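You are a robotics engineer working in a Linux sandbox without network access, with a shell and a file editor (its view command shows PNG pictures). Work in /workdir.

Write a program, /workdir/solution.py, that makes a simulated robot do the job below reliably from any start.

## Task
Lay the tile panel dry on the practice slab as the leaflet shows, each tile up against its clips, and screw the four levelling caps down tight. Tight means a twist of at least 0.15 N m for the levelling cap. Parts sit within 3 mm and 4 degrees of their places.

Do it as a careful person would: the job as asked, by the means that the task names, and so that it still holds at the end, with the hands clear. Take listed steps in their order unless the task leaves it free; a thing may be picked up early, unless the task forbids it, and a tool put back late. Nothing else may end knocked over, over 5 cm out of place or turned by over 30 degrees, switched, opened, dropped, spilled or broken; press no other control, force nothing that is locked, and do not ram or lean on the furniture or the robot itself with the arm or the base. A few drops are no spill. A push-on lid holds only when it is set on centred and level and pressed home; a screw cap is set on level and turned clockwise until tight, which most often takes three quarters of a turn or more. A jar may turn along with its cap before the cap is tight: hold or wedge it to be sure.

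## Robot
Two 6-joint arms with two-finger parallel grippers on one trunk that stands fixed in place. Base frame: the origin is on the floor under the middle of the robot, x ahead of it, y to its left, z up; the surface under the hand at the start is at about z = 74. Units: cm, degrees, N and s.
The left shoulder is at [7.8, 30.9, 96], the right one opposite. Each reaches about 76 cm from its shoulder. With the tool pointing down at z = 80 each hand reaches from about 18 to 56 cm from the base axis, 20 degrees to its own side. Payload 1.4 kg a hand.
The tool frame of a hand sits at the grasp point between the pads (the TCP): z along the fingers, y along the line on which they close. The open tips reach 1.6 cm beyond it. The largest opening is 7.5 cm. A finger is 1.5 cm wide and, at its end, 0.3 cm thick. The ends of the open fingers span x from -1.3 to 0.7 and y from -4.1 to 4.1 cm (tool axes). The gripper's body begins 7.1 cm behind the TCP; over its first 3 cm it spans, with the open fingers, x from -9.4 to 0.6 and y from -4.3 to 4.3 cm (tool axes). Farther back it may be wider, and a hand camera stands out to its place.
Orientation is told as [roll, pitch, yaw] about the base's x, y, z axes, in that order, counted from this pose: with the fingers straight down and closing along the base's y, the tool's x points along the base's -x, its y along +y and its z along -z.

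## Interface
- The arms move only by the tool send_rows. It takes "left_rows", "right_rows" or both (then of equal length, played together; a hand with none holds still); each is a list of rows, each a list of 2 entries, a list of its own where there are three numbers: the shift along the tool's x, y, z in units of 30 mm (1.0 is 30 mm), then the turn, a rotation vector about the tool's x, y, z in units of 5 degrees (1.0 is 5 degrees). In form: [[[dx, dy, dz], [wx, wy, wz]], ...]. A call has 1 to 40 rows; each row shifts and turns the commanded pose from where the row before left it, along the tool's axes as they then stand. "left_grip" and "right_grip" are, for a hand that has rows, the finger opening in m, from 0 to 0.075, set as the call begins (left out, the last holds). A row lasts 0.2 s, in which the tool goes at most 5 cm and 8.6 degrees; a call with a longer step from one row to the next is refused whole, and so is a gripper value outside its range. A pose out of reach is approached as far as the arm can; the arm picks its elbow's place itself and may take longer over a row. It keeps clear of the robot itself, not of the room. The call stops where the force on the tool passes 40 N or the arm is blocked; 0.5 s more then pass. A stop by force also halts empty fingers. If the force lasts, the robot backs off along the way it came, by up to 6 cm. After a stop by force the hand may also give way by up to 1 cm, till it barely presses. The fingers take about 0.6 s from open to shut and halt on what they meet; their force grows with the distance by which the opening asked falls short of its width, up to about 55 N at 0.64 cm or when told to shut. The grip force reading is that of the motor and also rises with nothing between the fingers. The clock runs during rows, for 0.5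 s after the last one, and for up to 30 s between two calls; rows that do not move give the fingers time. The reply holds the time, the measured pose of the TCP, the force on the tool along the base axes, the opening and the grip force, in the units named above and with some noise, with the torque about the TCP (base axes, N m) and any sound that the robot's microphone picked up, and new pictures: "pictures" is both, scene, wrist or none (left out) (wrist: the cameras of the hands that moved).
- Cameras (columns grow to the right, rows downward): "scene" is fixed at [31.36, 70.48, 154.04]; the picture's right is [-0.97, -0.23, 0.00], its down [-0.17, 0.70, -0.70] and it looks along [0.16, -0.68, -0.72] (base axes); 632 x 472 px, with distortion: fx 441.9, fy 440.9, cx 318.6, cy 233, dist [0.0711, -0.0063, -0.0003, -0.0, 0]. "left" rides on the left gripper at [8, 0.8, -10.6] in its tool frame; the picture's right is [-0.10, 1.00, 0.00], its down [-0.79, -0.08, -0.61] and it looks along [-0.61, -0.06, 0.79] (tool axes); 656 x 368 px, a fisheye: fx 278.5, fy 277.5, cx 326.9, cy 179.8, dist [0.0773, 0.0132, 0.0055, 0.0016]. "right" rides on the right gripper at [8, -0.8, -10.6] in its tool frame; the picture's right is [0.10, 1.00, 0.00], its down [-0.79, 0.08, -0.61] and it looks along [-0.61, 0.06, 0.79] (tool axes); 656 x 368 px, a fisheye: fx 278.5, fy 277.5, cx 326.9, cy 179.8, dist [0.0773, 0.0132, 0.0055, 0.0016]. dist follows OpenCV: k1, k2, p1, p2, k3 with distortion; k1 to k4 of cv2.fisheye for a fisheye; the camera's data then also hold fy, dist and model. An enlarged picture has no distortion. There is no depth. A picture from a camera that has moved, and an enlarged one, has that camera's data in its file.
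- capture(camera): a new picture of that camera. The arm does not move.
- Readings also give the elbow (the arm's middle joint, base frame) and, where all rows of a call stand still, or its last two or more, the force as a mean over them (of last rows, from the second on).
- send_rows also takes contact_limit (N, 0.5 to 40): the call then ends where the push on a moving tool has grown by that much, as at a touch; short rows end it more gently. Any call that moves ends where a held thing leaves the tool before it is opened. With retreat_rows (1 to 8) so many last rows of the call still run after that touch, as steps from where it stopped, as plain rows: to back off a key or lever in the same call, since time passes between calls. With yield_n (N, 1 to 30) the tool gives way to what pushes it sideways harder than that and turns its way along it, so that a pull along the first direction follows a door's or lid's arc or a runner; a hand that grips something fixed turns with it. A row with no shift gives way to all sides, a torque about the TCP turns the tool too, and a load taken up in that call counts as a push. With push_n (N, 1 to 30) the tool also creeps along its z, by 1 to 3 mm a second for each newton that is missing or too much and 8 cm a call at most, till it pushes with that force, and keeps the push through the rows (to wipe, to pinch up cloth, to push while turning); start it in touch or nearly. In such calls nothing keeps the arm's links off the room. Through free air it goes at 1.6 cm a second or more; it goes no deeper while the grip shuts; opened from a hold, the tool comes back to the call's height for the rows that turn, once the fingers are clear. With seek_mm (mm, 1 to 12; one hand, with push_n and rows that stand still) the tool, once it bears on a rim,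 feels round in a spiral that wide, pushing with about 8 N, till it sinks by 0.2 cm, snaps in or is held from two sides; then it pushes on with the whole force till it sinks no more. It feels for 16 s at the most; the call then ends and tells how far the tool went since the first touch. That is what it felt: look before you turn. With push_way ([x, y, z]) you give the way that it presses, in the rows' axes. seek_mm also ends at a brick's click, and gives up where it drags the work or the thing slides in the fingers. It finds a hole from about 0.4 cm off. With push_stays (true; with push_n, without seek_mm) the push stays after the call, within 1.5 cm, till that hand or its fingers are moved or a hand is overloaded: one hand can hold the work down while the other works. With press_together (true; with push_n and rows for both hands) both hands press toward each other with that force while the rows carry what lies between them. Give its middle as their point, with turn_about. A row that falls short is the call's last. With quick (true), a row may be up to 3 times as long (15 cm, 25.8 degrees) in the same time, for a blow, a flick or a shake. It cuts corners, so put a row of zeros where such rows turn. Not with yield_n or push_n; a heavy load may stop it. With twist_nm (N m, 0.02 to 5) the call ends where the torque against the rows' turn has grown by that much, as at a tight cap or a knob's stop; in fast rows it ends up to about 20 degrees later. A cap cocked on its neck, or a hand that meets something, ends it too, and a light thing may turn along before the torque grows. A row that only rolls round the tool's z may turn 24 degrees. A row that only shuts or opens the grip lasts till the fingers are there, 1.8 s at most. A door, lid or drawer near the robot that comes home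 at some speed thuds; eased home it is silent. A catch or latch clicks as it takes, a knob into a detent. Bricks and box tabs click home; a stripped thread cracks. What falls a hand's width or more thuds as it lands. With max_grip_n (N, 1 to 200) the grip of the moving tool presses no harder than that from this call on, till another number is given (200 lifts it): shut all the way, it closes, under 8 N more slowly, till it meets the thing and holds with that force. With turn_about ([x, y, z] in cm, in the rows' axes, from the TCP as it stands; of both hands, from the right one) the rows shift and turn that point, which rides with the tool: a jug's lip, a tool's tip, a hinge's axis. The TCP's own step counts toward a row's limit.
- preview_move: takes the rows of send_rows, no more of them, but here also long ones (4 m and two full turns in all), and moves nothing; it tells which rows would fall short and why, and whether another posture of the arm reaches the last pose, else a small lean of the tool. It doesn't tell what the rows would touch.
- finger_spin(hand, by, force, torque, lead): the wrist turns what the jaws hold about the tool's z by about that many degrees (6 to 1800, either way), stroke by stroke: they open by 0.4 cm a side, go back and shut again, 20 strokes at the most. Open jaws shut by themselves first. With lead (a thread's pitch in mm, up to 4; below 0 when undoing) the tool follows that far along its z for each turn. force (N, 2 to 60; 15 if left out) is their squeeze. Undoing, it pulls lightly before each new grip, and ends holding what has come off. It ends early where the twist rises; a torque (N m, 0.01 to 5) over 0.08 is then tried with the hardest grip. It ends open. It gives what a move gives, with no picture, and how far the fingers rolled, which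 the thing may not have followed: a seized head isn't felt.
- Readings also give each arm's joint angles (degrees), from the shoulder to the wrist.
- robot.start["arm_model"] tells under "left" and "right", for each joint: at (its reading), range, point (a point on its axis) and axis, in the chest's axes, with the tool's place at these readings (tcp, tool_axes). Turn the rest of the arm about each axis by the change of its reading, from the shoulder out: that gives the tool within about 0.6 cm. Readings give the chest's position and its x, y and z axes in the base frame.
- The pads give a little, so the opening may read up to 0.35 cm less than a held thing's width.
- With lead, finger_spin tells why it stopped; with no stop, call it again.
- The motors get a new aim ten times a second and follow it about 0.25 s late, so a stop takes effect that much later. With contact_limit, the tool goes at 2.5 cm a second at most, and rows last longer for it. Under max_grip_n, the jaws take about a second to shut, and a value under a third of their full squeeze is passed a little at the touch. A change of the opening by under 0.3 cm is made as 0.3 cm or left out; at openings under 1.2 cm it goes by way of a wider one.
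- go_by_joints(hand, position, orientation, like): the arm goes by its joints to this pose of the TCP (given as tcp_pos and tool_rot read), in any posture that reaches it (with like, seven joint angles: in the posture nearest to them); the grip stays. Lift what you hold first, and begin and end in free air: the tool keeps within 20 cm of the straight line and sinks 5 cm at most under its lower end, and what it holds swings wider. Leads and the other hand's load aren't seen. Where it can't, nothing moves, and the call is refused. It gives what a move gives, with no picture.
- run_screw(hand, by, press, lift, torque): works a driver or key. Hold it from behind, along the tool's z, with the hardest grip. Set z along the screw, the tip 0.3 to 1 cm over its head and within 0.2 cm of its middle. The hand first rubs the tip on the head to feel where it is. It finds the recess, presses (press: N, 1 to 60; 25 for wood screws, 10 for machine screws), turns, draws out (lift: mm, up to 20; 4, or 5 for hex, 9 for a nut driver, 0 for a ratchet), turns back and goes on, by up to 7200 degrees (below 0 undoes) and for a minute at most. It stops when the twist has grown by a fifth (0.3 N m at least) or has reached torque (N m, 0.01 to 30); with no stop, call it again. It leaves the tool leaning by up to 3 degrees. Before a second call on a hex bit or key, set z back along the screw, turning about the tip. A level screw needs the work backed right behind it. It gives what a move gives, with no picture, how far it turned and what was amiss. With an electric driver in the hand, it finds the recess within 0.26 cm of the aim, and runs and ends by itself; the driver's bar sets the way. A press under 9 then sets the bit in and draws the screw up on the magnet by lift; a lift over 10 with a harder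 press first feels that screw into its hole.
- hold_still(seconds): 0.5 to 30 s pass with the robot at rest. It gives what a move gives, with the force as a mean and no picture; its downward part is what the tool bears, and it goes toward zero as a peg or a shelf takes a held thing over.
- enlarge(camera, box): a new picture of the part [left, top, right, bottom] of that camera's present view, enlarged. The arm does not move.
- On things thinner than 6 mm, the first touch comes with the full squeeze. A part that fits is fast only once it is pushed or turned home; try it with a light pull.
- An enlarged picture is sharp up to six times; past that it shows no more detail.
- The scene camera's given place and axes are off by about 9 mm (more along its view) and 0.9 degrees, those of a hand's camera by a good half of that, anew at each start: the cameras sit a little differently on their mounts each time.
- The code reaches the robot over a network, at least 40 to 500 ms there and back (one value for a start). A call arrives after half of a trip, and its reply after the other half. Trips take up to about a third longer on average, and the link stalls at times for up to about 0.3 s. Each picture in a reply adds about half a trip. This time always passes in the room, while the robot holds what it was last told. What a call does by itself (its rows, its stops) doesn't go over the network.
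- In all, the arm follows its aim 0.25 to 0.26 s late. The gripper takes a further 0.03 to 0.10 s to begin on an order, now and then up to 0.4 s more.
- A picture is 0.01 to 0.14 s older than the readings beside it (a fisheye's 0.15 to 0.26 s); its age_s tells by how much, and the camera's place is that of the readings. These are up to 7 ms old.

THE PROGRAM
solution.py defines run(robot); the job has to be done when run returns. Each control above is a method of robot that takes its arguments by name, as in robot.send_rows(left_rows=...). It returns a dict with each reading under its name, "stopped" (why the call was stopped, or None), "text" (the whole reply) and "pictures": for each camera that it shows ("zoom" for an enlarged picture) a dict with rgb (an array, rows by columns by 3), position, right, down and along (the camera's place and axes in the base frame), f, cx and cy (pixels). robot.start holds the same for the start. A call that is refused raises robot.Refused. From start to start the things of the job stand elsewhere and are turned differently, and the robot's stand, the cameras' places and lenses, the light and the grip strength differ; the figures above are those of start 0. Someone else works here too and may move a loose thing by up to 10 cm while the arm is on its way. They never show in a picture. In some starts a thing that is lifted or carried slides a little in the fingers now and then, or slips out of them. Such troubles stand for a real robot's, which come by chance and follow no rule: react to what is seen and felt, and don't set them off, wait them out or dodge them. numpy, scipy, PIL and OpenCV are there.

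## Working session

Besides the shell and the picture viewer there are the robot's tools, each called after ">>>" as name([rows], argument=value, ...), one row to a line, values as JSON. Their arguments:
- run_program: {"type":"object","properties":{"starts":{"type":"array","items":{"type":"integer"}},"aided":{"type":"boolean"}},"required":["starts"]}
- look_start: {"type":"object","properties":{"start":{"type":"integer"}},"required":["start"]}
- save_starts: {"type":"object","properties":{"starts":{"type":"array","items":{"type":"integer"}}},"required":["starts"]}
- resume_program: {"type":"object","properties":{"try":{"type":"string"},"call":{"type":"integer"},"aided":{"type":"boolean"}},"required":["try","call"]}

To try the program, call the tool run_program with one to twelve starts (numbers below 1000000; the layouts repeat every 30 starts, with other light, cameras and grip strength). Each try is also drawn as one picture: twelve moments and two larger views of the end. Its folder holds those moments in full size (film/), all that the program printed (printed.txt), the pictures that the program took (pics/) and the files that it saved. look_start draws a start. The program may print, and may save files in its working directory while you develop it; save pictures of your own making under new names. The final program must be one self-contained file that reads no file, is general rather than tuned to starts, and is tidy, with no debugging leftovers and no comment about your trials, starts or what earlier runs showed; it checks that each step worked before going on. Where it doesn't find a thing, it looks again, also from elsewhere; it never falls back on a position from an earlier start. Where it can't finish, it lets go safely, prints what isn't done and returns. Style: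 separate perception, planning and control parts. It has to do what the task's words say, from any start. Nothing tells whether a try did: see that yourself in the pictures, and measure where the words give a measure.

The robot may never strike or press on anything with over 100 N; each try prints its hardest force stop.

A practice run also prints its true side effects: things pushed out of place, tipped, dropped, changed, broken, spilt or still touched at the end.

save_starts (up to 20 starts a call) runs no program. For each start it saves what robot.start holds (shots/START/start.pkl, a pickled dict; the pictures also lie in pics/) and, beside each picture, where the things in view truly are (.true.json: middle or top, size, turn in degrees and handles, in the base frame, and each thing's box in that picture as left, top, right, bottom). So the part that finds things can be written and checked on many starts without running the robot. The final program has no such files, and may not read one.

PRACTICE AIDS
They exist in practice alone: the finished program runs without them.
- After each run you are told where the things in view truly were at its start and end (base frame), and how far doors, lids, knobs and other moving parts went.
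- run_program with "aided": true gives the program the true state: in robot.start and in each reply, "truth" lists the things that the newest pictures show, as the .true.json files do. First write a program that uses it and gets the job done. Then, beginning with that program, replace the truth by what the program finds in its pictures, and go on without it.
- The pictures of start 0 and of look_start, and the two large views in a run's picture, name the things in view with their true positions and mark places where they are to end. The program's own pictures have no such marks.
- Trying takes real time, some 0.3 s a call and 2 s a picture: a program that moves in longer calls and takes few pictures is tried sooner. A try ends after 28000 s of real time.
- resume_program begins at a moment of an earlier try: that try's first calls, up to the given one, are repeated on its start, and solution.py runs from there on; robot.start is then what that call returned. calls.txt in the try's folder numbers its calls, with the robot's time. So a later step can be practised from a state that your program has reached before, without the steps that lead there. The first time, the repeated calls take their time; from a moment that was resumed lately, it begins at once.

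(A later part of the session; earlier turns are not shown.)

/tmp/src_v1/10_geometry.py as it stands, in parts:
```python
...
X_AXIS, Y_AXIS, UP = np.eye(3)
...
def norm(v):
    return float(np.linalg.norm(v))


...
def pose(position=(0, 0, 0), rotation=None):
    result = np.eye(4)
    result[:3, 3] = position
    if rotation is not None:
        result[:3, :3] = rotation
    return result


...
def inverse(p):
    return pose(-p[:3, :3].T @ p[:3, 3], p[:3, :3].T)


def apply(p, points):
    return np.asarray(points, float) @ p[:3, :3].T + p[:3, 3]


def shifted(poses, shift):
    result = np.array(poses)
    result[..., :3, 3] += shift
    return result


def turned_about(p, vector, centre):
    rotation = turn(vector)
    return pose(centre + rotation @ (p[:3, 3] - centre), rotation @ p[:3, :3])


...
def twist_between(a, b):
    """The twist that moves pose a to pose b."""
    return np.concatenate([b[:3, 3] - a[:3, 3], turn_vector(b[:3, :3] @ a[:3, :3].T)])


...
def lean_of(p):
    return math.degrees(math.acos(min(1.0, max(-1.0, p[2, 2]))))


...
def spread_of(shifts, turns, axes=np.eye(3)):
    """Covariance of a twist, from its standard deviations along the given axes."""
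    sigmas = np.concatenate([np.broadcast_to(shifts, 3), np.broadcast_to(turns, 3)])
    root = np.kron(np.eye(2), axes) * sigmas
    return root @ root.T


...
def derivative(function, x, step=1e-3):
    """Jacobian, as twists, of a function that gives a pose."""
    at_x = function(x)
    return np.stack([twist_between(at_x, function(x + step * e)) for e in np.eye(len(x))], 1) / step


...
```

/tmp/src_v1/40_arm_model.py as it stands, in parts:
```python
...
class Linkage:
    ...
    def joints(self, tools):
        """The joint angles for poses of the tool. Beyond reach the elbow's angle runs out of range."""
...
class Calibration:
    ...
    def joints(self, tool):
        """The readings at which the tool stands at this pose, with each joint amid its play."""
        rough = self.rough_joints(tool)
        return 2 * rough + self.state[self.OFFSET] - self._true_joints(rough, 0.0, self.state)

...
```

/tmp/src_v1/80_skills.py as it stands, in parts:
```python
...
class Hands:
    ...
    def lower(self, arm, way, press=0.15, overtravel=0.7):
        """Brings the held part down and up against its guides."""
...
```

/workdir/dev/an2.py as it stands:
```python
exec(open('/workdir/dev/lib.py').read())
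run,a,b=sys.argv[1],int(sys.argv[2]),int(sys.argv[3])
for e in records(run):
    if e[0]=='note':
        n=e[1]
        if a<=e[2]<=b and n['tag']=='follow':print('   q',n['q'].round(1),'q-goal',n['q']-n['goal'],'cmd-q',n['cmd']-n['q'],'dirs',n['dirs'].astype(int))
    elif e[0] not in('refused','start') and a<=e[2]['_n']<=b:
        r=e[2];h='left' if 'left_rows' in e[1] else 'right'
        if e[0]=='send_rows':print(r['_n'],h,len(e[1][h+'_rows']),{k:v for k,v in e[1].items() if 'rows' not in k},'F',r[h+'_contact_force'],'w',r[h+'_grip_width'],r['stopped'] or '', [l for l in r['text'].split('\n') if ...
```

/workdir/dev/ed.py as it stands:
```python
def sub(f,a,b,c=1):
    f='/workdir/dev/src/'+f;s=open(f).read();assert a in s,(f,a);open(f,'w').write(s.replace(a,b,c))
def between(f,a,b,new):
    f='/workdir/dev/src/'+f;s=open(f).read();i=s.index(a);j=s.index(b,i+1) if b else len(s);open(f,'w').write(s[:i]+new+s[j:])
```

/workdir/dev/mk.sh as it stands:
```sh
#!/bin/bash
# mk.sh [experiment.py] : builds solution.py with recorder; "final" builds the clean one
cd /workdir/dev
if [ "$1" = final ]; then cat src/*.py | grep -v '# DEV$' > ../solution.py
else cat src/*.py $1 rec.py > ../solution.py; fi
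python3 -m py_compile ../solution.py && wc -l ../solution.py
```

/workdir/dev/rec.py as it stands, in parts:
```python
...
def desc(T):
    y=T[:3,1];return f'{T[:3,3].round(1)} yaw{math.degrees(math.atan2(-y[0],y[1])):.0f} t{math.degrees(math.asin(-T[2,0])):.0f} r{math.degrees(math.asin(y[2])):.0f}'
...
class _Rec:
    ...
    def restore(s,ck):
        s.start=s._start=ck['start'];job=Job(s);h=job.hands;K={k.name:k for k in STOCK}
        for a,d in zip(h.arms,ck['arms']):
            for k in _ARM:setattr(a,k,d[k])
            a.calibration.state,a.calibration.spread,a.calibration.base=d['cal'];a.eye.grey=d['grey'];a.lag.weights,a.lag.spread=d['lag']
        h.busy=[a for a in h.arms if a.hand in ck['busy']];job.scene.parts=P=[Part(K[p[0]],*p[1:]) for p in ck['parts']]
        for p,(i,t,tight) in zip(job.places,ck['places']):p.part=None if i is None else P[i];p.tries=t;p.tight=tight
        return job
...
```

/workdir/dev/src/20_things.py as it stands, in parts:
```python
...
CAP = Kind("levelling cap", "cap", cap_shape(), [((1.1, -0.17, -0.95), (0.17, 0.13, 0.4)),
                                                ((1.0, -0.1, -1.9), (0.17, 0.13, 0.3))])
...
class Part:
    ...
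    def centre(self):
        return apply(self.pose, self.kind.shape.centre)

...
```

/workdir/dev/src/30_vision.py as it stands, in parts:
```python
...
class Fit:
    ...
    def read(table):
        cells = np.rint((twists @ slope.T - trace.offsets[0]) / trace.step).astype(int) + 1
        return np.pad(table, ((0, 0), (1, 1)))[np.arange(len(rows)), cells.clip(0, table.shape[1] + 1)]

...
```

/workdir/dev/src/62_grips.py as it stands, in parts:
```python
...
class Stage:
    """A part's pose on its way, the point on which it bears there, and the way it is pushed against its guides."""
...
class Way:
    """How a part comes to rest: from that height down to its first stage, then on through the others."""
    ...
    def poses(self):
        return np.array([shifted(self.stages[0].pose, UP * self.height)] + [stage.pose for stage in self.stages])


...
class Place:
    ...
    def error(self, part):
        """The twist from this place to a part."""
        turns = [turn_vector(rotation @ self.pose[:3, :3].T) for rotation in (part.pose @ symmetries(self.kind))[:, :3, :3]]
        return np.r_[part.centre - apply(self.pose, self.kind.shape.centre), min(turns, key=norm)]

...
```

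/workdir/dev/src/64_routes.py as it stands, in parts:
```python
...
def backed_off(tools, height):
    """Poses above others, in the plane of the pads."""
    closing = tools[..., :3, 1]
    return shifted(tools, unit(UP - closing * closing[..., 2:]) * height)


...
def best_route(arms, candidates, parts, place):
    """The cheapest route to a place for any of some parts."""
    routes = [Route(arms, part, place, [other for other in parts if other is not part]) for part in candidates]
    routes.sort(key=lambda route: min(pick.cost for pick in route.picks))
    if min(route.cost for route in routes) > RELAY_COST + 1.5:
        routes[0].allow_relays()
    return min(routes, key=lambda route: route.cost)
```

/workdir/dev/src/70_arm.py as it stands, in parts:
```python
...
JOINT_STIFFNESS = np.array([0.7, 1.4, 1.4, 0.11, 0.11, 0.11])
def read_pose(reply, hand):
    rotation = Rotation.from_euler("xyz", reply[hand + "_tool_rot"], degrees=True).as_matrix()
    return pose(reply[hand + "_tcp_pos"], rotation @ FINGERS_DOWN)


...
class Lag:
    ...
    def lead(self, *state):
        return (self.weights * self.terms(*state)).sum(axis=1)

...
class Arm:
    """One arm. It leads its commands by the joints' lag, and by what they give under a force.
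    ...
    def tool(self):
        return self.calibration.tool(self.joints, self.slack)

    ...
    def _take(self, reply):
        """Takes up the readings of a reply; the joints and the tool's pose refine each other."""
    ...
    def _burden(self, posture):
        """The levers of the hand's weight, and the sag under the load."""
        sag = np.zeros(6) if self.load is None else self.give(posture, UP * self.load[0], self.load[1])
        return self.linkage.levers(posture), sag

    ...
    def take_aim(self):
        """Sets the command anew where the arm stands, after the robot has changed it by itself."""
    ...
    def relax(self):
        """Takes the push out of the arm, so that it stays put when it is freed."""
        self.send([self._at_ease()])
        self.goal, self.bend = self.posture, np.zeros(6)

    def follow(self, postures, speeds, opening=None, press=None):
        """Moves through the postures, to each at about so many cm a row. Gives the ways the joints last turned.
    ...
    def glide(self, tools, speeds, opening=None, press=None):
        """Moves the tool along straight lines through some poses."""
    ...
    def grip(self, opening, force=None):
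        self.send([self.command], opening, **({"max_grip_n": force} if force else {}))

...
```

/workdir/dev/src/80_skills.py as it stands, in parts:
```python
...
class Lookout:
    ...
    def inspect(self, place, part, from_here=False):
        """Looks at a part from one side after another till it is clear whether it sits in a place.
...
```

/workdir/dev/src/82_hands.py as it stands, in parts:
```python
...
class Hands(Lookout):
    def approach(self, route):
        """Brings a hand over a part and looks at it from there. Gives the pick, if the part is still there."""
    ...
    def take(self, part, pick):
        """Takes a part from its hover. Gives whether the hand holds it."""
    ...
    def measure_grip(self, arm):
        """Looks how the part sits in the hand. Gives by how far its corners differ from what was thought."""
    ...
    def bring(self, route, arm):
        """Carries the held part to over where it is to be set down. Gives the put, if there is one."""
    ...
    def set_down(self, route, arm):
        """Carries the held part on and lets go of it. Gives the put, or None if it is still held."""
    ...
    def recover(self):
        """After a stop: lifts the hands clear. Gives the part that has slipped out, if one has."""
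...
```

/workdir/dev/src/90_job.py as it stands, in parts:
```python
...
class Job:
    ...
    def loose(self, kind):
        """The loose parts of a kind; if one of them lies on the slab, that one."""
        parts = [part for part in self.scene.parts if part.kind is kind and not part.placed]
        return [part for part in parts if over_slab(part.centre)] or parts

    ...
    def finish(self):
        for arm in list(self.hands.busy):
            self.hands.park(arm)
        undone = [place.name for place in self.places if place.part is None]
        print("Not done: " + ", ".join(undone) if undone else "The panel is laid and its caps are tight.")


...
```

```bash
cd /workdir/dev && cat > exp/e8.py <<'E'
import pickle,traceback
def last_ck(run):
    ck=None
    with open(f'/workdir/runs/{run}/rec.pkl','rb') as f:
        while True:
            try:e=pickle.load(f)
            except EOFError:return ck
            if e[0]=='note' and e[1].get('tag')=='ck':ck=e[1]
_take0=Arm._take
def _take1(self,reply):
    self.reply=reply;return _take0(self,reply)
Arm._take=_take1
def wrench(arm,dirs,point):
    bent=arm.command-arm.joints-arm.lag.lead(dirs,*arm._burden(arm.joints))
    p=apply(inverse(arm.tool),point)
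    slope=derivative(lambda j:arm.calibration.tool(j,0.0)@pose(p),arm.posture)
    w=np.linalg.solve(slope.T,bent*JOINT_STIFFNESS)
    r=arm.reply;F=np.array(r[arm.hand+'_contact_force']);M=np.array(r[arm.hand+'_moment'])+np.cross((arm.tool[:3,3]-point)/100,F)
    return f'F{np.radians(w[:3])*100} M{w[3:]} | read F{F} M{M} g{r[arm.hand+"_grasp_force"]} '+' '.join(l for l in r['text'].split('\n') if 'sound' in l.lower() or 'heard' in l.lower())
def truth(arm):
    return [(t.get('middle'),t.get('turn')) for t in arm.reply.get('truth',[]) if 'cap' in str(t.get('name',t))]
def one(job,place,mode,near=None):
    hands=job.hands;rest=place.pose;axis=rest[:3,3]
    place.ways=[Way([Stage(turned_about(rest,-UP*a,axis),axis,np.zeros(3)) for a in (0,40,80)],2.7,rest)]
    parts=job.loose(CAP)
    if near is not None:parts=[min(parts,key=lambda p:norm(p.centre[:2]-near))]
    for _ in range(3):
        route=best_route(hands.arms,parts,job.scene.parts,place)
        pick=hands.approach(route);arm=pick.arm;part=route.part
        print(f'#{REC.n}',mode,place.name,arm.hand,desc(pick.tool),route.cost,part.centre)
        if not hands.take(part,pick):continue
        hands.measure_grip(arm)
        put=route.put(arm,hands.grip)
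        if put.is_final:break
        hands.set_down(route,arm)
    put=hands.bring(route,arm);grip=hands.grip;touch=put.poses[1]
    print(' put',desc(touch@grip.tool),put.cost,'hover',twist_between(put.poses[0],part.pose))
    for level in (2.2,1.7,1.2,0.7,0.2):
        arm.glide([shifted(touch,UP*level)@grip.tool],0.3)
        print('  level',level,twist_between(touch,arm.tool@inverse(grip.tool)),wrench(arm,np.zeros(6),axis+UP*2.4))
        if twist_between(touch,arm.tool@inverse(grip.tool))[2]>level+0.5:break
    z=twist_between(touch,arm.tool@inverse(grip.tool))[2]
    pt=apply(inverse(grip.tool),np.array([0,0,2.4]))
    arm.glide([shifted(touch,UP*(z-0.1))@grip.tool],0.2,press=(-2*UP,pt))
    hands.measure_grip(arm);e=twist_between(touch,part.pose);z=e[2]
    print('  pressed',e,truth(arm));print(arm.reply['text'])
    if mode=='spin':
        for _ in range(3):
            r=REC.finger_spin(hand=arm.hand,by=720,force=15,torque=0.2,lead=3);arm._take(r);print(r['text'][:900])
            if r['stopped'] or 'twist' in r['text']:break
        hands.held=hands.grip=arm.load=None
        arm.aim=read_pose(r,arm.hand);arm.glide([backed_off(arm.tool,5)],0.8)
        for a in hands.arms:a.take_aim()
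    else:
        force=10 if mode=='slip' else 40;arm.load=None
        for k in range(18):
            arm.grip(0.0,force)
            stop=False
            for a0,a1 in ((0,40),(40,80)):
                tools=[turned_about(shifted(touch,UP*(z-0.1)),-UP*a,axis)@grip.tool for a in np.linspace(a0,a1,5)[1:]]
                if mode=='twist':
                    send=arm.send;arm.send=lambda c,o=None,**kw:send(c,o,twist_nm=0.25,**kw);arm.take_aim=lambda:None
                try:
                    dirs=arm.follow([arm.calibration.joints(t) for t in tools],1.5,None,(-2*UP,pt))
                except Stopped as s:
                    print('STOP',arm.reply['text']);stop=True;dirs=np.zeros(6);print(' aim-read',twist_between(read_pose(arm.reply,arm.hand),arm.aim))
                if mode=='twist':del arm.send,arm.take_aim
                print(f'  k{k} f{force} a{a1}',twist_between(tools[-1],arm.tool),wrench(arm,dirs,axis+UP*(z+2.4)))
                if stop:break
            if stop:
                arm.aim=read_pose(arm.reply,arm.hand);break
            late=twist_between(tools[-1],arm.tool)[5]
            hands.measure_grip(arm);e=twist_between(touch,part.pose);z=e[2]
            print(f'    #{REC.n} cap',e[:3],round(lean_of(part.pose),1),truth(arm))
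            if mode=='slip' and (late>1.5 or k>=11):
                force*=1.4
                if force>(60 if near is not None else 22):break
            held=part.pose
            arm.relax();arm.grip(3.6)
            tools=[turned_about(shifted(touch,UP*(z+0.1)),-UP*a,axis)@put_grip(grip) for a in np.linspace(80,0,9)[1:]]
            arm.follow([arm.calibration.joints(t) for t in tools],1.8)
            print('    back',twist_between(tools[-1],arm.tool))
            grip.tool=inverse(shifted(touch,UP*z))@arm.tool if False else grip.tool
        hands.held=hands.grip=arm.load=None
        if not stop:arm.relax()
        arm.grip(3.8);arm.glide([backed_off(arm.tool,5)],0.8)
        if stop:
            for a in hands.arms:a.take_aim()
    arm.grip(7.5)
    part.pose=shifted(rest,UP*z);part.spread=spread_of(0.3,2)
    print(' inspect',hands.inspect(place,part,True),place.error(part),truth(arm))
    place.part,part.placed=part,True
def put_grip(grip):return grip.tool
def run(robot):
    ck=last_ck('012_start24');job=REC.restore(ck)
    caps=job.steps[-1];print([(p.centre,round(lean_of(p.pose))) for p in job.loose(CAP)])
    for place,mode,near in ((caps[0],'slip',(12,41)),(caps[1],'twist',None),(caps[2],'spin',None),(caps[3],'slip',None)):
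        try:one(job,place,mode,near)
        except Exception:
            traceback.print_exc(limit=-2,file=__import__('sys').stdout);job.hands.recover()
            if job.hands.held:break
    job.finish()
E
./mk.sh exp/e8.py && python3 - <<'E'
import pickle
ck=None
with open('/workdir/runs/012_start24/rec.pkl','rb') as f:
    while True:
        try:e=pickle.load(f)
        except EOFError:break
        if e[0]=='note' and e[1].get('tag')=='ck':ck=e[1]
print(ck['n'],ck['busy'],[(p[0],p[1][:3,3].round(1)) for p in ck['parts'] if not p[4]])
E
sed -n 620,624p ../runs/012_start24/calls.txt; cat ../shots/24/pics/000_right.true.json 2>/dev/null | head -c 400; cat src/10_geometry.py | grep "^def \|^class "
```

```text
2486 ../solution.py
622 ['left'] [('levelling cap', array([11.9, 41. , -1. ])), ('levelling cap', array([12. , 35. , -0.9])), ('levelling cap', array([12. , 29.1, -1. ])), ('levelling cap', array([15.1, 21. , -1.1]))]
620 1178.7 s send_rows
621 1179.7 s send_rows
622 1180.2 s enlarge
623 1187.3 s send_rows
{"time_s": 0.0, "things": [{"name": "black brick tile", "centre": [32.4, -28.8, 75.7], "size": [10.0, 5.0, 1.0], "yaw": 0.0, "tilt": 0, "foot_top_z": [75.2, 76.2], "box": [145, -10, 211, 86]}, {"name": "white brick tile", "centre": [34.3, 36.0, 75.7], "size": [10.0, 5.0, 1.0], "yaw": 0.0, "tilt": 0, "foot_top_z": [75.2, 76.2], "box": [548, 114, 602, 170]}, {"name": "white brick tile", "centre": [4def unit(v):
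def norm(v):
def columns(rows):
def lowest_at(values):
def turn(vector):
def turn_vector(rotation):
def turn_between(a, b):
def pose(position=(0, 0, 0), rotation=None):
def flat_pose(position, yaw=0.0):
def inverse(p):
def apply(p, points):
def shifted(poses, shift):
def turned_about(p, vector, centre):
def moved(p, twist):
def twist_between(a, b):
def yaw_of(p):
def lean_of(p):
def wrap(angle, period=360.0):
def tool_rotation(yaw, tilt=0.0, roll=0.0):
def spread_of(shifts, turns, axes=np.eye(3)):
def spread_at(spread, lever):
def derivative(function, x, step=1e-3):
class Solid:
def oblong(half_x, half_y, z, centre=(0.0, 0.0)):
def block(half_x, half_y, low, high, centre=(0.0, 0.0)):
def ring(radius, z, count=24):
class Shape:
```

```bash
cd /workdir/dev && python3 - <<'E'
from ed import *
s=open('exp/e8.py').read()
s=s.replace("(t.get('middle'),t.get('turn'))","(t['centre'],t['yaw'],t['tilt'])")
s=s.replace("force=10 if mode=='slip' else 40;arm.load=None","force=10 if mode=='slip' else 40;arm.load=None;g0=grip.tool.copy()")
s=s.replace("-UP*a,axis)@grip.tool for a in np.linspace(a0","-UP*a,axis)@g0 for a in np.linspace(a0").replace("@put_grip(grip)","@g0")
s=s.replace("            grip.tool=inverse(shifted(touch,UP*z))@arm.tool if False else grip.tool\n","            grip.tool=inverse(shifted(touch,UP*z))@arm.tool\n").replace("def put_grip(grip):return grip.tool\n","")
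s=s.replace("t in arm.reply.get('truth',[]) if","t in (getattr(arm,'truth',None) or []) if").replace("self.reply=reply;","self.reply=reply;self.truth=reply.get('truth') or getattr(self,'truth',None);")
s=s.replace("def truth(arm):\n","def truth(arm):\n    if isinstance(arm.truth,dict):arm.truth=arm.truth['things']\n")
open('exp/e8.py','w').write(s)
E
./mk.sh exp/e8.py
```

```text
2486 ../solution.py
```

>>> resume_program(try="012_start24", call=622, aided=true)

```text
start 24: the program ran to its end; ended at 1946 s after 389 calls; force stops 0; side effects: none; picture: runs/013_start24/film.png
truly, at the start (base frame, cm): black brick tile middle [32.4, -28.8, 75.7], turned 0.0 degrees; white brick tile middle [34.3, 36.0, 75.7], turned 0.0 degrees; white brick tile middle [47.0, 44.0, 75.7], turned 2.0 degrees; white brick tile middle [26.7, -37.2, 75.7], turned -7.0 degrees; green brick tile middle [34.3, 44.0, 75.7], turned 0.0 degrees; green brick tile middle [34.3, 28.0, 75.7], turned 2.0 degrees; white brick tile middle [47.0, 28.0, 75.7], turned -2.0 degrees; green brick tile middle [47.0, 36.0, 75.7], turned 0.0 degrees; green brick tile middle [32.1, -20.8, 75.7], turned 4.0 degrees; levelling clip middle [45.0, -20.4, 76.8], turned 88.0 degrees; levelling clip middle [42.5, -25.5, 76.8], turned 2.0 degrees; levelling clip middle [45.3, -31.2, 76.8], turned -69.0 degrees; levelling clip middle [42.9, -37.1, 76.8], turned 2.0 degrees; edge trim middle [49.6, -28.2, 75.9], turned 2.0 degrees; edge trim middle [54.0, -34.9, 75.9], turned 10.0 degrees; levelling cap middle [57.0, 45.0, 76.9], turned -90.0 degrees
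truly, at the end (base frame, cm): black brick tile middle [45.0, 4.1, 76.7], turned 90.0 degrees; white brick tile middle [44.9, -6.3, 76.7], turned -90.0 degrees; white brick tile middle [50.4, 4.1, 76.7], turned -91.0 degrees; white brick tile middle [39.6, 4.0, 76.7], turned 90.0 degrees; green brick tile middle [50.3, 14.4, 76.7], turned -89.0 degrees; green brick tile middle [39.7, -6.3, 76.7], turned -89.0 degrees; white brick tile middle [44.9, 14.4, 76.7], turned -89.0 degrees; green brick tile middle [39.7, 14.3, 76.7], turned -90.0 degrees; green brick tile middle [50.3, -6.3, 76.7], turned 90.0 degrees; levelling clip middle [42.3, 9.2, 77.5], turned 90.0 degrees; levelling clip middle [42.3, -1.1, 77.5], turned 90.0 degrees; edge trim middle [45.1, -12.0, 76.5], turned -90.0 degrees; edge trim middle [45.1, 20.0, 76.5], turned 90.0 degrees; levelling cap middle [47.7, 9.2, 79.0], turned 25.0 degrees; levelling cap middle [47.6, -1.1, 78.9], turned -138.0 degrees; levelling cap middle [56.3, 32.6, 76.9], turned -96.0 degrees
  0.58 -1.17  0.65] F[ 58.05 -39.12   6.08] M[10.45 14.57 -2.31] | read F[-7.5  4.7  3.1] M[ 0.01 -0.01  0.18] g36.5 
   #325 grip 0.64 0.50 [ 0.25  0.52  0.01 -9.98  5.67  0.47] True
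    #325 cap [-0.01  0.23 -0.07] 12.4 [([47.7, 9.2, 79.0], 25.0, 0)]
    back [-0.83  0.53 -0.62  0.12 -0.09 -1.  ]
   #334 inspect None True 0.93 [-0.2   0.06  0.14 -0.06 -0.31 -0.11] sd [0.07 0.02 0.06 0.37 0.56 2.46] True
 inspect True [-0.2   0.06  0.14 -0.06 -0.31 -0.11] [([47.7, 9.2, 79.0], 25.0, 0)]
#337 spin the cap at x = -3, y = 5 left [12.1 29.1  2.4] yaw104 t-0 r0 0.11163421055383552 [12.08 29.1   0.87]
   at 1 [-0.67  0.57 -0.6  -0.01 -0.13 -0.17]
   width 4.01 2.6
#345 spin the cap at x = -3, y = 5 left [11.6 29.1  2.4] yaw-91 t10 r0 0.2470035807408033 [11.65 28.95  0.94]
   at 1 [ 1.15  0.89  0.74  0.73 -4.43  0.35]
   width 4.01 2.6
#353 spin the cap at x = -3, y = 5 left [11.9 28.1  2.3] yaw87 t20 r-0 0.42088100351448376 [11.96 28.38  0.86]
   at 1 [-0.63  0.55 -0.62  0.15 -0.26 -0.18]
   width 3.8 2.6
Traceback (most recent call last):
  File "solution.py", line 1621, in put
    costs, tools = self._to_place(arm, grip)
                   ~~~~~~~~~~~~~~^^^^^^^^^^^
  File "solution.py", line 1573, in _to_place
    tools = np.array([way.poses for way in ways])[:, None] @ (self.turns @ grip.tool)[:, None]
                                                                           ^^^^^^^^^
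AttributeError: 'NoneType' object has no attribute 'tool'
#364 slip the cap at x = -3, y = -5 left [10.7 28.6  2.2] yaw-3 t30 r-0 0.5318314375887822 [11.13 28.54  0.84]
   at 1 [-0.52  0.23 -0.58  0.28 -0.14 -0.28]
   width 4.03 2.6
#372 slip the cap at x = -3, y = -5 left [11.  29.   2.1] yaw-62 t38 r0 0.4939280964126851 [11.23 28.61  0.8 ]
   at 1 [-0.42  0.37 -0.43  0.04 -0.15 -0.67]
   width 4.01 2.6
#380 slip the cap at x = -3, y = -5 left [11.3 28.7  2.8] yaw-93 t10 r0 0.6938129844152223 [11.28 28.53  0.85]
   at 1 [ 1.11  0.73  0.54  0.67 -4.17 -0.51]
   width 3.86 2.6
Traceback (most recent call last):
  File "solution.py", line 1621, in put
    costs, tools = self._to_place(arm, grip)
                   ~~~~~~~~~~~~~~^^^^^^^^^^^
  File "solution.py", line 1573, in _to_place
    tools = np.array([way.poses for way in ways])[:, None] @ (self.turns @ grip.tool)[:, None]
                                                                           ^^^^^^^^^
AttributeError: 'NoneType' object has no attribute 'tool'
Not done: the cap at x = -3, y = 5, the cap at x = -3, y = -5
```

```bash
cd /workdir; grep -v "grip 0\|back" runs/013_start24/printed.txt | cut -c1-210 | head -95
```

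```text
[(array([11.93, 41.  ,  0.73]), 0), (array([11.95, 35.05,  0.75]), 0), (array([11.98, 29.06,  0.73]), 0), (array([15.83, 20.45,  0.33]), 32)]
#3 slip the cap at x = 3, y = 5 left [11.4 41.1  2.2] yaw-2 t30 r-0 0.20422712290732686 [11.84 41.12  0.76]
   at 1 [ 0.31  0.08  0.1  -0.03 -0.47 -0.12]
   width 2.56 2.6
 put [2.6 5.2 4.2] yaw-0 t31 r0 0.0 hover [ 0.07 -0.04 -0.31 -0.07 -0.   -0.24]
  level 2.2 [-0.09  0.09  1.95  0.12  0.11 -0.07] F[ 2.   -1.92 -5.22] M[0.39 0.11 0.2 ] | read F[ 0.9 -0.1  3. ] M[ 0.02  0.11 -0.11] g22.2 
  level 1.7 [-0.11  0.06  1.68  0.11  0.16  0.15] F[ 3.34 -2.53 -5.75] M[0.51 0.34 0.2 ] | read F[-1.2  1.7  2.5] M[-0.01  0.08 -0.1 ] g22.9 
  level 1.2 [-0.13  0.02  1.32  0.06  0.2   0.01] F[ 0.77 -0.25 -7.36] M[-0.1  -0.48 -0.17] | read F[-2.   1.7  4.7] M[0.04 0.04 0.09] g22.4 
  level 0.7 [-0.11 -0.01  1.27  0.11  0.13 -0.19] F[ 0.53  0.08 -9.67] M[-0.24 -0.8  -0.21] | read F[-1.2  1.1  7.2] M[0.06 0.14 0.05] g21.9 
  pressed [-0.13 -0.02  1.28  0.08  0.15 -0.34] [([47.7, 9.1, 80.1], -89.0, 0)]
time: 1215.0
left_tcp_pos: [47.14, 8.14, 82.88]
left_tool_rot: [-2.7, -33.4, -0.8]
left_contact_force: [0.8, 0.3, -1.8]
left_mean force: [0.83, 0.14, -2.27]
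left_moment: [0.0, -0.1, 0.07]
left_grip_width: 2.56
left_grasp_force: 22.8
left_joint angles: [30.5, 31.8, 0.0, 102.7, 14.5, 103.3, 25.1]
left_elbow: [19.71, 21.88, 118.41]
right_tcp_pos: [27.56, -41.93, 96.09]
right_tool_rot: [-0.3, 0.3, -0.6]
right_contact_force: [2.0, -1.8, -0.3]
right_mean force: [2.3, -0.88, 0.23]
right_moment: [0.03, -0.08, 0.05]
right_grip_width: 7.5
right_grasp_force: 0.0
right_joint angles: [-24.5, 3.3, 0.0, 105.6, 71.3, 90.4, -23.9]
right_elbow: [9.19, -31.49, 122.4]
left joints allow a turn about the tool's z of: [150.0, -90.0]
chest position: [-0.01, -0.0, 96.0]
chest axes: [[1.0, 0.0, 0.0], [0.0, 1.0, 0.0], [0.0, 0.0, 1.0]]
  k0 f10 a40 [-0.25  0.15 -0.26  0.23  0.39  0.81] F[16.95 -7.51 -4.7 ] M[ 1.79  3.84 -0.43] | read F[-7.   2.2  4. ] M[ 0.05 -0.1   0.13] g12.0 
  k0 f10 a80 [-0.02  0.16 -0.05  0.53  0.02  1.  ] F[ 3.57 -0.69 -1.66] M[ 0.24  0.9  -0.42] | read F[-7.5  1.7  4.4] M[-0.   -0.15  0.12] g12.6 
    #25 cap [-0.    0.23  1.18] 1.2 [([47.7, 9.1, 80.0], -169.0, 1)]
  k1 f10 a40 [-0.12  0.13 -0.36  0.43  0.49  0.72] F[12.61 -5.47 -4.24] M[ 1.28  2.85 -0.34] | read F[-7.   2.7  4. ] M[ 0.02 -0.1   0.16] g11.6 
  k1 f10 a80 [-0.02  0.07 -0.15  0.47 -0.39  0.49] F[ 6.68 -1.53 -0.81] M[ 0.57  1.71 -0.63] | read F[-7.5  1.8  2.3] M[ 0.   -0.1   0.12] g10.8 
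    #33 cap [-0.    0.23  1.09] 1.3 [([47.7, 9.1, 79.9], 111.0, 0)]
  k2 f10 a40 [-0.17  0.13 -0.34  0.34  0.57  0.8 ] F[13.66 -5.93 -4.38] M[ 1.4   3.08 -0.37] | read F[-7.4  2.   3.2] M[-0.01 -0.12  0.13] g13.4 
  k2 f10 a80 [-0.03  0.12 -0.13  0.37 -0.02  0.65] F[ 3.66 -0.82 -1.2 ] M[ 0.32  0.94 -0.4 ] | read F[-7.9  1.7  1.7] M[-0.02 -0.04  0.08] g12.9 
    #41 cap [-0.02  0.23  1.02] 1.2 [([47.7, 9.2, 79.9], 32.0, 0)]
  k3 f10 a40 [-0.21  0.15 -0.39  0.65  0.23  0.66] F[16.67 -7.09 -4.  ] M[ 1.7   3.84 -0.41] | read F[-7.4  2.   2.4] M[-0.   -0.08  0.13] g10.5 
  k3 f10 a80 [ 0.01  0.12 -0.16  0.62 -0.15  0.64] F[ 2.88 -0.41 -1.21] M[ 0.19  0.76 -0.34] | read F[-8.   1.6  3.2] M[ 0.04 -0.13  0.16] g10.1 
    #49 cap [0.01 0.2  0.96] 1.6 [([47.7, 9.1, 79.8], -46.0, 0)]
  k4 f10 a40 [-0.22  0.17 -0.25  0.49  0.6   0.74] F[14.11 -6.14 -4.99] M[ 1.41  3.14 -0.36] | read F[-7.4  1.6  3.9] M[ 0.04 -0.06  0.13] g13.5 
  k4 f10 a80 [-0.02  0.17 -0.04  0.54 -0.1   0.92] F[ 5.15 -1.18 -1.54] M[ 0.4   1.29 -0.54] | read F[-6.9  2.3  2.9] M[ 0.03 -0.13  0.12] g13.7 
    #57 cap [-0.01  0.23  0.88] 1.4 [([47.7, 9.2, 79.7], -125.0, 0)]
  k5 f10 a40 [-0.25  0.16 -0.29  0.56  0.28  0.82] F[17.7  -7.55 -4.57] M[ 1.79  4.04 -0.45] | read F[-7.3  2.4  3.7] M[-0.01 -0.08  0.13] g9.8 
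  k5 f10 a80 [-0.06  0.13 -0.1   0.63 -0.58  0.64] F[10.88 -2.75 -0.77] M[ 0.94  2.74 -0.97] | read F[-7.5  1.7  2.2] M[ 0.02 -0.09  0.14] g10.3 
    #65 cap [-0.01  0.17  0.79] 1.4 [([47.7, 9.1, 79.7], 157.0, 0)]
  k6 f10 a40 [-0.36  0.23 -0.28  0.42  0.22  1.05] F[22.45 -9.76 -4.49] M[ 2.37  5.18 -0.56] | read F[-6.6  2.1  3.1] M[ 0.01 -0.06  0.09] g11.5 
  k6 f10 a80 [-0.06  0.23 -0.07  0.5  -0.26  0.95] F[ 9.59 -2.64 -1.09] M[ 0.86  2.4  -0.9 ] | read F[-8.2  2.5  3.1] M[-0.02 -0.12  0.16] g11.6 
    #73 cap [-0.02  0.19  0.76] 1.3 [([47.7, 9.1, 79.6], 77.0, 0)]
  k7 f10 a40 [-0.32  0.19 -0.35  0.35  0.27  0.81] F[20.68 -9.05 -4.19] M[ 2.2   4.78 -0.51] | read F[-6.4  1.6  3.7] M[ 0.02 -0.05  0.12] g14.1 
  k7 f10 a80 [-0.08  0.2  -0.15  0.58 -0.48  0.46] F[10.31 -2.85 -0.71] M[ 0.94  2.59 -0.9 ] | read F[-8.   1.4  2.7] M[ 0.03 -0.08  0.15] g14.0 
    #81 cap [-0.08 -0.06  0.61] 0.6 [([47.6, 9.1, 79.5], -1.0, 1)]
  k8 f10 a40 [-0.29  0.21 -0.37  0.44  0.4   0.82] F[18.59 -8.14 -4.4 ] M[ 1.95  4.26 -0.46] | read F[-6.5  1.7  3.9] M[ 0.04 -0.1   0.11] g13.0 
  k8 f10 a80 [-0.07  0.2  -0.13  0.59 -0.32  0.89] F[ 9.96 -2.62 -0.86] M[ 0.88  2.5  -0.93] | read F[-7.6  1.5  2.9] M[ 0.03 -0.09  0.13] g13.6 
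    #89 cap [-0.03  0.07  0.52] 1.9 [([47.7, 9.1, 79.5], -78.0, 0)]
  k9 f10 a40 [-0.35  0.23 -0.24  0.32  0.24  0.9 ] F[22.31 -9.82 -4.87] M[ 2.36  5.12 -0.54] | read F[-6.6  1.9  4.1] M[-0.01 -0.08  0.12] g11.8 
  k9 f10 a80 [-0.12  0.25 -0.03  0.52 -0.4   0.92] F[13.11 -3.69 -1.09] M[ 1.18  3.26 -1.17] | read F[-7.7  1.8  2.5] M[ 0.04 -0.08  0.15] g12.1 
    #97 cap [-0.19 -0.06  0.33] 0.6 [([47.6, 9.1, 79.4], -156.0, 1)]
  k10 f10 a40 [-0.38  0.24 -0.21  0.58  0.07  0.47] F[ 23.18 -10.23  -5.2 ] M[ 2.42  5.32 -0.5 ] | read F[-8.2  2.7  4.4] M[ 0.01 -0.08  0.13] g9.1 
  k10 f10 a80 [-0.1   0.27  0.02  0.53 -0.62  0.95] F[15.59 -4.47 -1.15] M[ 1.41  3.88 -1.36] | read F[-8.4  2.2  3.6] M[-0.01 -0.08  0.14] g9.1 
    #105 cap [-0.14 -0.11  0.2 ] 0.8 [([47.7, 9.1, 79.3], 128.0, 1)]
  k11 f10 a40 [-0.39  0.29 -0.26  0.34  0.24  0.94] F[ 23.62 -10.5   -5.05] M[ 2.52  5.42 -0.57] | read F[-6.3  2.3  2.8] M[ 0.02 -0.09  0.17] g12.2 
  k11 f10 a80 [-0.11  0.31 -0.08  0.68 -0.46  0.98] F[13.81 -3.93 -1.02] M[ 1.24  3.44 -1.23] | read F[-7.3  1.3  2.3] M[-0.   -0.08  0.16] g12.2 
    #113 cap [-0.03 -0.04  0.18] 3.4 [([47.7, 9.1, 79.3], 50.0, 1)]
  k12 f14.0 a40 [-0.44  0.32 -0.27  0.48  0.26  1.01] F[ 24.47 -10.79  -5.11] M[ 2.58  5.61 -0.59] | read F[-5.3  2.1  3.6] M[-0.02 -0.06  0.09] g10.2 
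  k12 f14.0 a80 [-0.11  0.33 -0.01  0.73 -0.5   1.18] F[15.08 -4.26 -1.24] M[ 1.33  3.75 -1.34] | read F[-7.3  1.   1.4] M[-0.   -0.05  0.12] g10.8 
    #121 cap [-0.15 -0.02  0.07] 0.8 [([47.7, 9.1, 79.2], -26.0, 1)]
  k13 f19.599999999999998 a40 [-0.46  0.31 -0.3   0.5   0.12  0.64] F[ 25.79 -11.47  -5.01] M[ 2.75  5.94 -0.58] | read F[-6.5  1.9  3.2] M[ 0.01 -0.09  0.16] g17.3 
  k13 f19.599999999999998 a80 [-0.13  0.37 -0.06  0.78 -0.73  0.59] F[16.12 -4.82 -1.06] M[ 1.46  4.01 -1.35] | read F[-7.3  1.3  2.3] M[ 0.03 -0.08  0.16] g17.0 
    #129 cap [-0.1  -0.03 -0.14] 0.9 [([47.6, 9.1, 79.2], -105.0, 1)]
  k14 f27.439999999999994 a40 [-0.47  0.29 -0.22  0.6   0.09  0.96] F[ 25.9  -11.27  -5.57] M[ 2.68  5.93 -0.6 ] | read F[-6.6  1.5  2.5] M[-0.03 -0.1   0.14] g24.0 
  k14 f27.439999999999994 a80 [-0.13  0.36 -0.01  0.52 -0.7   1.29] F[19.98 -5.84 -0.95] M[ 1.85  4.96 -1.76] | read F[-7.7  2.6  3.9] M[-0.01 -0.06  0.18] g23.7 
    #137 cap [-0.14 -0.06 -0.3 ] 1.0 [([47.6, 9.1, 79.1], 178.0, 1)]
  k15 f38.41599999999999 a40 [-0.54  0.34 -0.31  0.72 -0.03  1.08] F[ 28.64 -12.44  -5.29] M[ 2.98  6.6  -0.66] | read F[-5.1  0.8  2.9] M[-0.03 -0.06  0.14] g33.5 
  k15 f38.41599999999999 a80 [-0.16  0.4  -0.08  0.85 -0.88  0.69] F[19.62 -5.84 -0.96] M[ 1.78  4.87 -1.64] | read F[-7.3  2.   2.4] M[-0.03 -0.1   0.13] g33.3 
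    #145 cap [-0.08 -0.07 -0.42] 1.0 [([47.6, 9.1, 79.0], 101.0, 1)]
  k16 f53.78239999999998 a40 [-0.55  0.36 -0.25  0.81  0.05  0.99] F[ 27.71 -12.04  -5.79] M[ 2.84  6.34 -0.63] | read F[-5.9  1.7  3.4] M[-0.   -0.09  0.16] g55.8 
  k16 f53.78239999999998 a80 [-0.14  0.45 -0.01  0.93 -0.57  1.07] F[16.41 -4.85 -1.56] M[ 1.44  4.06 -1.42] | read F[-7.   0.9  2.9] M[-0.01 -0.1   0.15] g55.8 
    #153 cap [-0.11 -0.18 -0.29] 0.8 [([47.7, 9.1, 79.0], 23.0, 1)]
   #159 inspect None False 0.5 [-0.01  0.25 -0.13 -1.18 -1.38  0.23] sd [0.04 0.17 0.12 1.88 0.68 4.92] None
   #162 inspect -80 True 0.83 [ 0.02  0.02  0.23  0.07 -0.33  0.01] sd [0.02 0.04 0.1  0.6  0.38 2.47] None
   #165 inspect 0 True 0.87 [-0.01  0.04  0.24 -0.13 -0.35  0.23] sd [0.03 0.01 0.05 0.31 0.36 2.44] True
 inspect True [-0.01  0.04  0.24 -0.13 -0.35  0.23] [([47.7, 9.2, 79.0], 24.0, 0)]
#168 twist the cap at x = 3, y = -5 left [12.2 34.8  2.3] yaw90 t20 r0 0.23738449569552963 [12.15 35.07  0.81]
   at 1 [-0.39 -0.06  0.16  0.23 -0.65 -0.57]
   width 2.56 2.6
 put [ 2.4 -5.2  4.2] yaw0 t20 r-0 0.0 hover [-0.74 -0.02 -0.34  0.46 -0.15 -0.1 ]
  level 2.2 [-0.88  0.08  2.08  0.53  0.26 -0.31] F[ 46.03 -38.08   5.75] M[10.28 13.11  1.8 ] | read F[-9.1  6.8  0.5] M[-0.2  -0.36 -0.01] g23.1 
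  level 1.7 [-0.59 -0.08  1.92  0.13 -0.31 -0.44] F[ 44.34 -36.53   3.92] M[ 9.68 12.38  1.68] | read F[-6.9  4.3  0.2] M[-0.05 -0.15  0.03] g23.2 
  level 1.2 [-0.54 -0.08  1.72  0.07 -0.41 -0.49] F[ 42.59 -35.04   2.6 ] M[ 9.21 11.82  1.6 ] | read F[-7.1  5.4  1.6] M[-0.09 -0.14 -0.02] g23.1 
  pressed [-0.53  0.04  1.77  0.32 -0.31 -0.49] [([47.7, 9.2, 79.0], 24.0, 0)]
```

```bash
cd /workdir && grep "back" runs/013_start24/printed.txt | cut -c1-60 | tr -d '\n' | sed 's/  */ /g'; echo; grep -v "grip 0\|back" runs/013_start24/printed.txt | sed -n 96,160p | sed 's/F\[[^]]*\] M\[[^]]*\] | read//' | cut -c1-150 | grep -v a40; cd dev; python3 an2.py 013_start24 18 36 | cut -c1-170
```

```text
 back [-0.03 -0.02 -0.17 0.08 0.11 -0.86] back [-0.01 -0.08 -0.12 -0.01 -0.16 -1.02] back [-0.05 0.07 -0.17 -0.06 -0.02 -0.81] back [-0.14 0.02 -0.11 0.07 0.02 -0.88] back [-0.17 -0. -0.14 -0.01 -0.06 -0.89] back [-0.26 -0.02 -0.19 0.12 0.05 -1.03] back [-0.26 0.09 -0.19 -0.02 0.25 -0.87] back [-0.21 0.01 -0.13 0.09 0.03 -0.77] back [-0.3 0.16 -0.05 0.09 0.04 -0.86] back [-0.4 0.15 -0.05 0.16 0.02 -0.73] back [-0.41 0.05 -0.15 0.06 -0.04 -0.88] back [-0.37 0.12 -0.1 0.17 -0.02 -0.79] back [-0.42 0.11 -0.07 -0.01 0.1 -0.93] back [-0.44 0.12 -0.05 0.06 -0.13 -0.46] back [-0.52 0.07 -0.17 0.26 -0.01 -0.9 ] back [-0.66 0.12 -0.33 0.37 0.15 -0.94] back [-0.66 0.22 -0.13 0.07 -0.35 -0.85] back [-0.76 0.23 -0.19 0.33 -0.38 -0.69] back [-0.78 0.13 -0.24 0.05 -0.3 -0.99] back [-0.59 0.03 -0.25 -0.12 -0.44 -1. ] back [-0.75 0.3 -0.31 0.2 -0.08 -0.91] back [-0.78 0.26 -0.3 0.14 -0.28 -1.06] back [-0.75 0.28 -0.35 0.01 -0.37 -1.02] back [-0.79 0.35 -0.44 0.12 -0.36 -0.98] back [-0.78 0.3 -0.4 0.07 -0.19 -0.96] back [-0.74 0.29 -0.37 0.28 -0.43 -0.98] back [-0.81 0.39 -0.59 0.02 -0.18 -0.98] back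 [-0.83 0.44 -0.49 0.16 -0.3 -1.35] back [-0.75 0.44 -0.53 0.3 -0.35 -1.05] back [-0.77 0.5 -0.62 0.11 -0.33 -1.11] back [-0.66 0.41 -0.62 -0.02 -0.32 -1.13] back [-0.66 0.49 -0.62 -0.08 -0.42 -1.06] back [-0.86 0.52 -0.65 0.09 -0.37 -1.19] back [-0.83 0.53 -0.62 0.12 -0.09 -1. ]Traceback (most recent call last):Traceback (most recent call last):
time: 1526.8
left_tcp_pos: [46.54, -2.19, 83.27]
left_tool_rot: [-4.0, -22.4, -0.4]
left_contact_force: [1.8, -3.6, -2.6]
left_mean force: [3.4, -3.1, -2.16]
left_moment: [-0.02, -0.12, 0.09]
left_grip_width: 2.56
left_grasp_force: 23.9
left_joint angles: [39.0, 49.8, 0.0, 67.3, 42.6, 100.5, 35.9]
left_elbow: [23.19, 16.01, 113.02]
right_tcp_pos: [27.21, -41.94, 96.31]
right_tool_rot: [-0.6, 0.5, -1.1]
right_contact_force: [-0.2, -0.2, 0.1]
right_mean force: [-0.16, -0.09, -0.01]
right_moment: [0.03, -0.07, -0.01]
right_grip_width: 7.5
right_grasp_force: 0.1
right_joint angles: [-24.7, 2.7, 0.0, 105.8, 71.7, 90.8, -23.6]
right_elbow: [8.9, -31.4, 122.4]
left joints allow a turn about the tool's z of: [160.0, -80.0]
chest position: [-0.01, -0.0, 96.0]
chest axes: [[1.0, 0.0, 0.0], [0.0, 1.0, 0.0], [0.0, 0.0, 1.0]]
  k0 f40 a80 [-0.2   0.16 -0.41  0.09 -1.26  0.6 ]  F[-8.7  5.   1.2] M[-0.05 -0.11  0.16] g33.3 
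    #189 cap [-0.08  0.16  1.29] 1.3 [([47.7, 9.2, 79.0], 24.0, 0)]
  k1 f40 a80 [-0.19  0.39 -0.03  0.73 -1.52  0.93]  F[-7.7  5.9  2. ] M[-0.04 -0.17  0.14] g37.1 
    #197 cap [0.   0.05 1.13] 3.9 [([47.7, 9.2, 79.0], 24.0, 0)]
  k2 f40 a80 [-0.26  0.53 -0.07  0.91 -1.19  0.81]  F[-8.6  7.6  2.8] M[-0.04 -0.1   0.18] g36.5 
    #205 cap [ 0.09 -0.32  0.5 ] 7.1 [([47.7, 9.2, 79.0], 24.0, 0)]
  k3 f40 a80 [-0.22  0.54 -0.16  1.04 -1.3   0.74]  F[-7.3  5.   2.4] M[-0.07 -0.13  0.17] g37.7 
    #213 cap [ 0.12 -0.34  0.51] 5.9 [([47.7, 9.2, 79.0], 25.0, 0)]
  k4 f40 a80 [-0.18  0.48 -0.2   0.42 -1.44  0.82]  F[-9.1  6.1  2.3] M[-0.05 -0.12  0.15] g33.0 
    #221 cap [ 0.03 -0.32  0.42] 6.0 [([47.7, 9.2, 79.0], 25.0, 0)]
  k5 f40 a80 [-0.17  0.54 -0.22  0.8  -1.27  0.96]  F[-8.5  5.5  1.4] M[-0.09 -0.16  0.17] g33.7 
    #229 cap [ 0.09 -0.31  0.37] 6.3 [([47.7, 9.2, 79.0], 25.0, 0)]
  k6 f40 a80 [-0.2   0.53 -0.21  0.66 -1.17  0.49]  F[-8.9  6.   2.4] M[-0.05 -0.16  0.15] g33.5 
    #237 cap [-0.25 -0.25  0.24] 1.3 [([47.7, 9.2, 79.0], 25.0, 0)]
  k7 f40 a80 [-0.21  0.58 -0.25  0.54 -1.38  0.8 ]  F[-8.9  5.4  2.3] M[-0.05 -0.11  0.2 ] g37.2 
    #245 cap [ 0.11 -0.31  0.25] 5.9 [([47.7, 9.2, 79.0], 25.0, 0)]
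  k8 f40 a80 [-0.2   0.56 -0.28  0.7  -1.26  1.06]  F[-6.6  4.2  2.3] M[ 0.  -0.1  0.2] g33.0 
    #253 cap [ 0.13 -0.34  0.19] 6.3 [([47.7, 9.2, 79.0], 25.0, 0)]
  k9 f40 a80 [-0.19  0.59 -0.31  0.7  -1.22  0.73]  F[-9.   5.8  2.4] M[-0.03 -0.13  0.19] g37.7 
    #261 cap [-0.27 -0.19  0.05] 1.4 [([47.7, 9.2, 79.0], 25.0, 0)]
  k10 f40 a80 [-0.21  0.59 -0.27  0.67 -1.33  0.69]  F[-7.9  5.6  2.8] M[-0.05 -0.11  0.17] g37.6 
    #269 cap [-0.3  -0.14 -0.07] 1.4 [([47.7, 9.2, 79.0], 25.0, 0)]
  k11 f40 a80 [-0.25  0.67 -0.4   0.71 -1.22  0.75]  F[-8.3  5.7  1.8] M[-0.02 -0.08  0.18] g32.4 
    #277 cap [ 0.23 -0.43  0.03] 11.6 [([47.7, 9.2, 79.0], 25.0, 0)]
  k12 f40 a80 [-0.22  0.67 -0.31  0.69 -1.38  0.74]  F[-8.1  6.4  2.8] M[-0.03 -0.16  0.18] g37.7 
    #285 cap [ 0.26 -0.34 -0.05] 12.7 [([47.7, 9.2, 79.0], 25.0, 0)]
  k13 f40 a80 [-0.18  0.68 -0.37  0.51 -1.32  0.8 ]  F[-7.6  4.4  2.6] M[-0.01 -0.1   0.2 ] g36.7 
    #293 cap [ 0.3  -0.25 -0.06] 13.6 [([47.7, 9.2, 79.0], 25.0, 0)]
18 left 6 {} F [0.4, -0.2, -1.9] w 2.56  []
   q [ 30.4  31.9 102.7  14.4 103.3  25.1] q-goal [ 0.22 -0.32 -0.1   0.45 -0.17 -0.37] cmd-q [ 0.11 -0.92 -1.15  2.05 -0.92 -0.34] dirs [ 0 -1 -1  1  0  0]
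19 left 1 {'pictures': 'wrist'} F [0.8, 0.3, -1.8] w 2.56  []
21 left 1 {'max_grip_n': 10, 'left_grip': 0.0} F [1.6, 0.1, -1.3] w 2.58  []
22 left 10 {} F [-7.0, 2.2, 4.0] w 2.58  []
   q [ 25.6  30.7 105.9   9.5  81.8 -12.9] q-goal [-0.15 -0.16  0.41 -0.12  0.34  0.7 ] cmd-q [-0.47  2.48 -1.62  2.87 -1.02 -1.41] dirs [-1  1 -1  1 -1 -1]
23 left 10 {} F [-7.5, 1.7, 4.4] w 2.58  []
   q [ 21.9  36.4  94.8  27.   63.5 -54.3] q-goal [-0.12 -0.03  0.3  -0.26  0.66  0.87] cmd-q [-0.5   2.36 -1.55  2.31 -0.93 -1.58] dirs [-1  1 -1  1 -1 -1]
24 left 1 {'pictures': 'wrist'} F [-8.0, 2.1, 2.9] w 2.58  []
26 left 1 {} F [0.0, -0.4, 2.2] w 2.58  []
27 left 1 {'left_grip': 0.036000000000000004} F [2.4, -0.1, 0.5] w 3.57  []
28 left 15 {} F [-6.7, 5.0, 1.3] w 3.57  []
   q [ 30.3  32.4 102.6  14.1 103.3  24.7] q-goal [ 0.13  0.26  0.14 -0.3  -0.27 -0.74] cmd-q [ 0.3   1.45 -1.77  1.57  1.19  1.46] dirs [ 1  1 -1  1  1  1]
29 left 1 {'max_grip_n': 10, 'left_grip': 0.0} F [-3.1, 3.8, 0.5] w 2.64  []
30 left 10 {} F [-7.0, 2.7, 4.0] w 2.64  []
   q [ 25.6  31.3 105.4   9.6  81.9 -13. ] q-goal [-0.12  0.29  0.02  0.06  0.41  0.51] cmd-q [-0.51  2.03 -1.24  2.7  -1.08 -1.22] dirs [-1  1 -1  1 -1 -1]
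31 left 10 {} F [-7.5, 1.8, 2.3] w 2.64  []
   q [ 22.1  36.4  95.2  26.3  63.5 -54.7] q-goal [ 0.   -0.06  0.66 -0.81  0.64  0.44] cmd-q [-0.63  2.38 -1.91  2.86 -0.9  -1.15] dirs [-1  1 -1  1 -1 -1]
32 left 1 {'pictures': 'wrist'} F [-7.6, 1.6, 2.4] w 2.64  []
34 left 1 {} F [3.7, -1.1, -0.1] w 2.64  []
35 left 1 {'left_grip': 0.036000000000000004} F [4.2, -1.6, 0.1] w 3.65  []
36 left 15 {} F [-5.3, 5.2, 0.9] w 3.65  []
   q [ 30.4  32.3 102.9  13.6 103.3  24.6] q-goal [ 0.18  0.12  0.35 -0.7  -0.26 -0.86] cmd-q [ 0.25  1.59 -1.98  1.96  1.17  1.58] dirs [ 1  1 -1  1  1  1]
```

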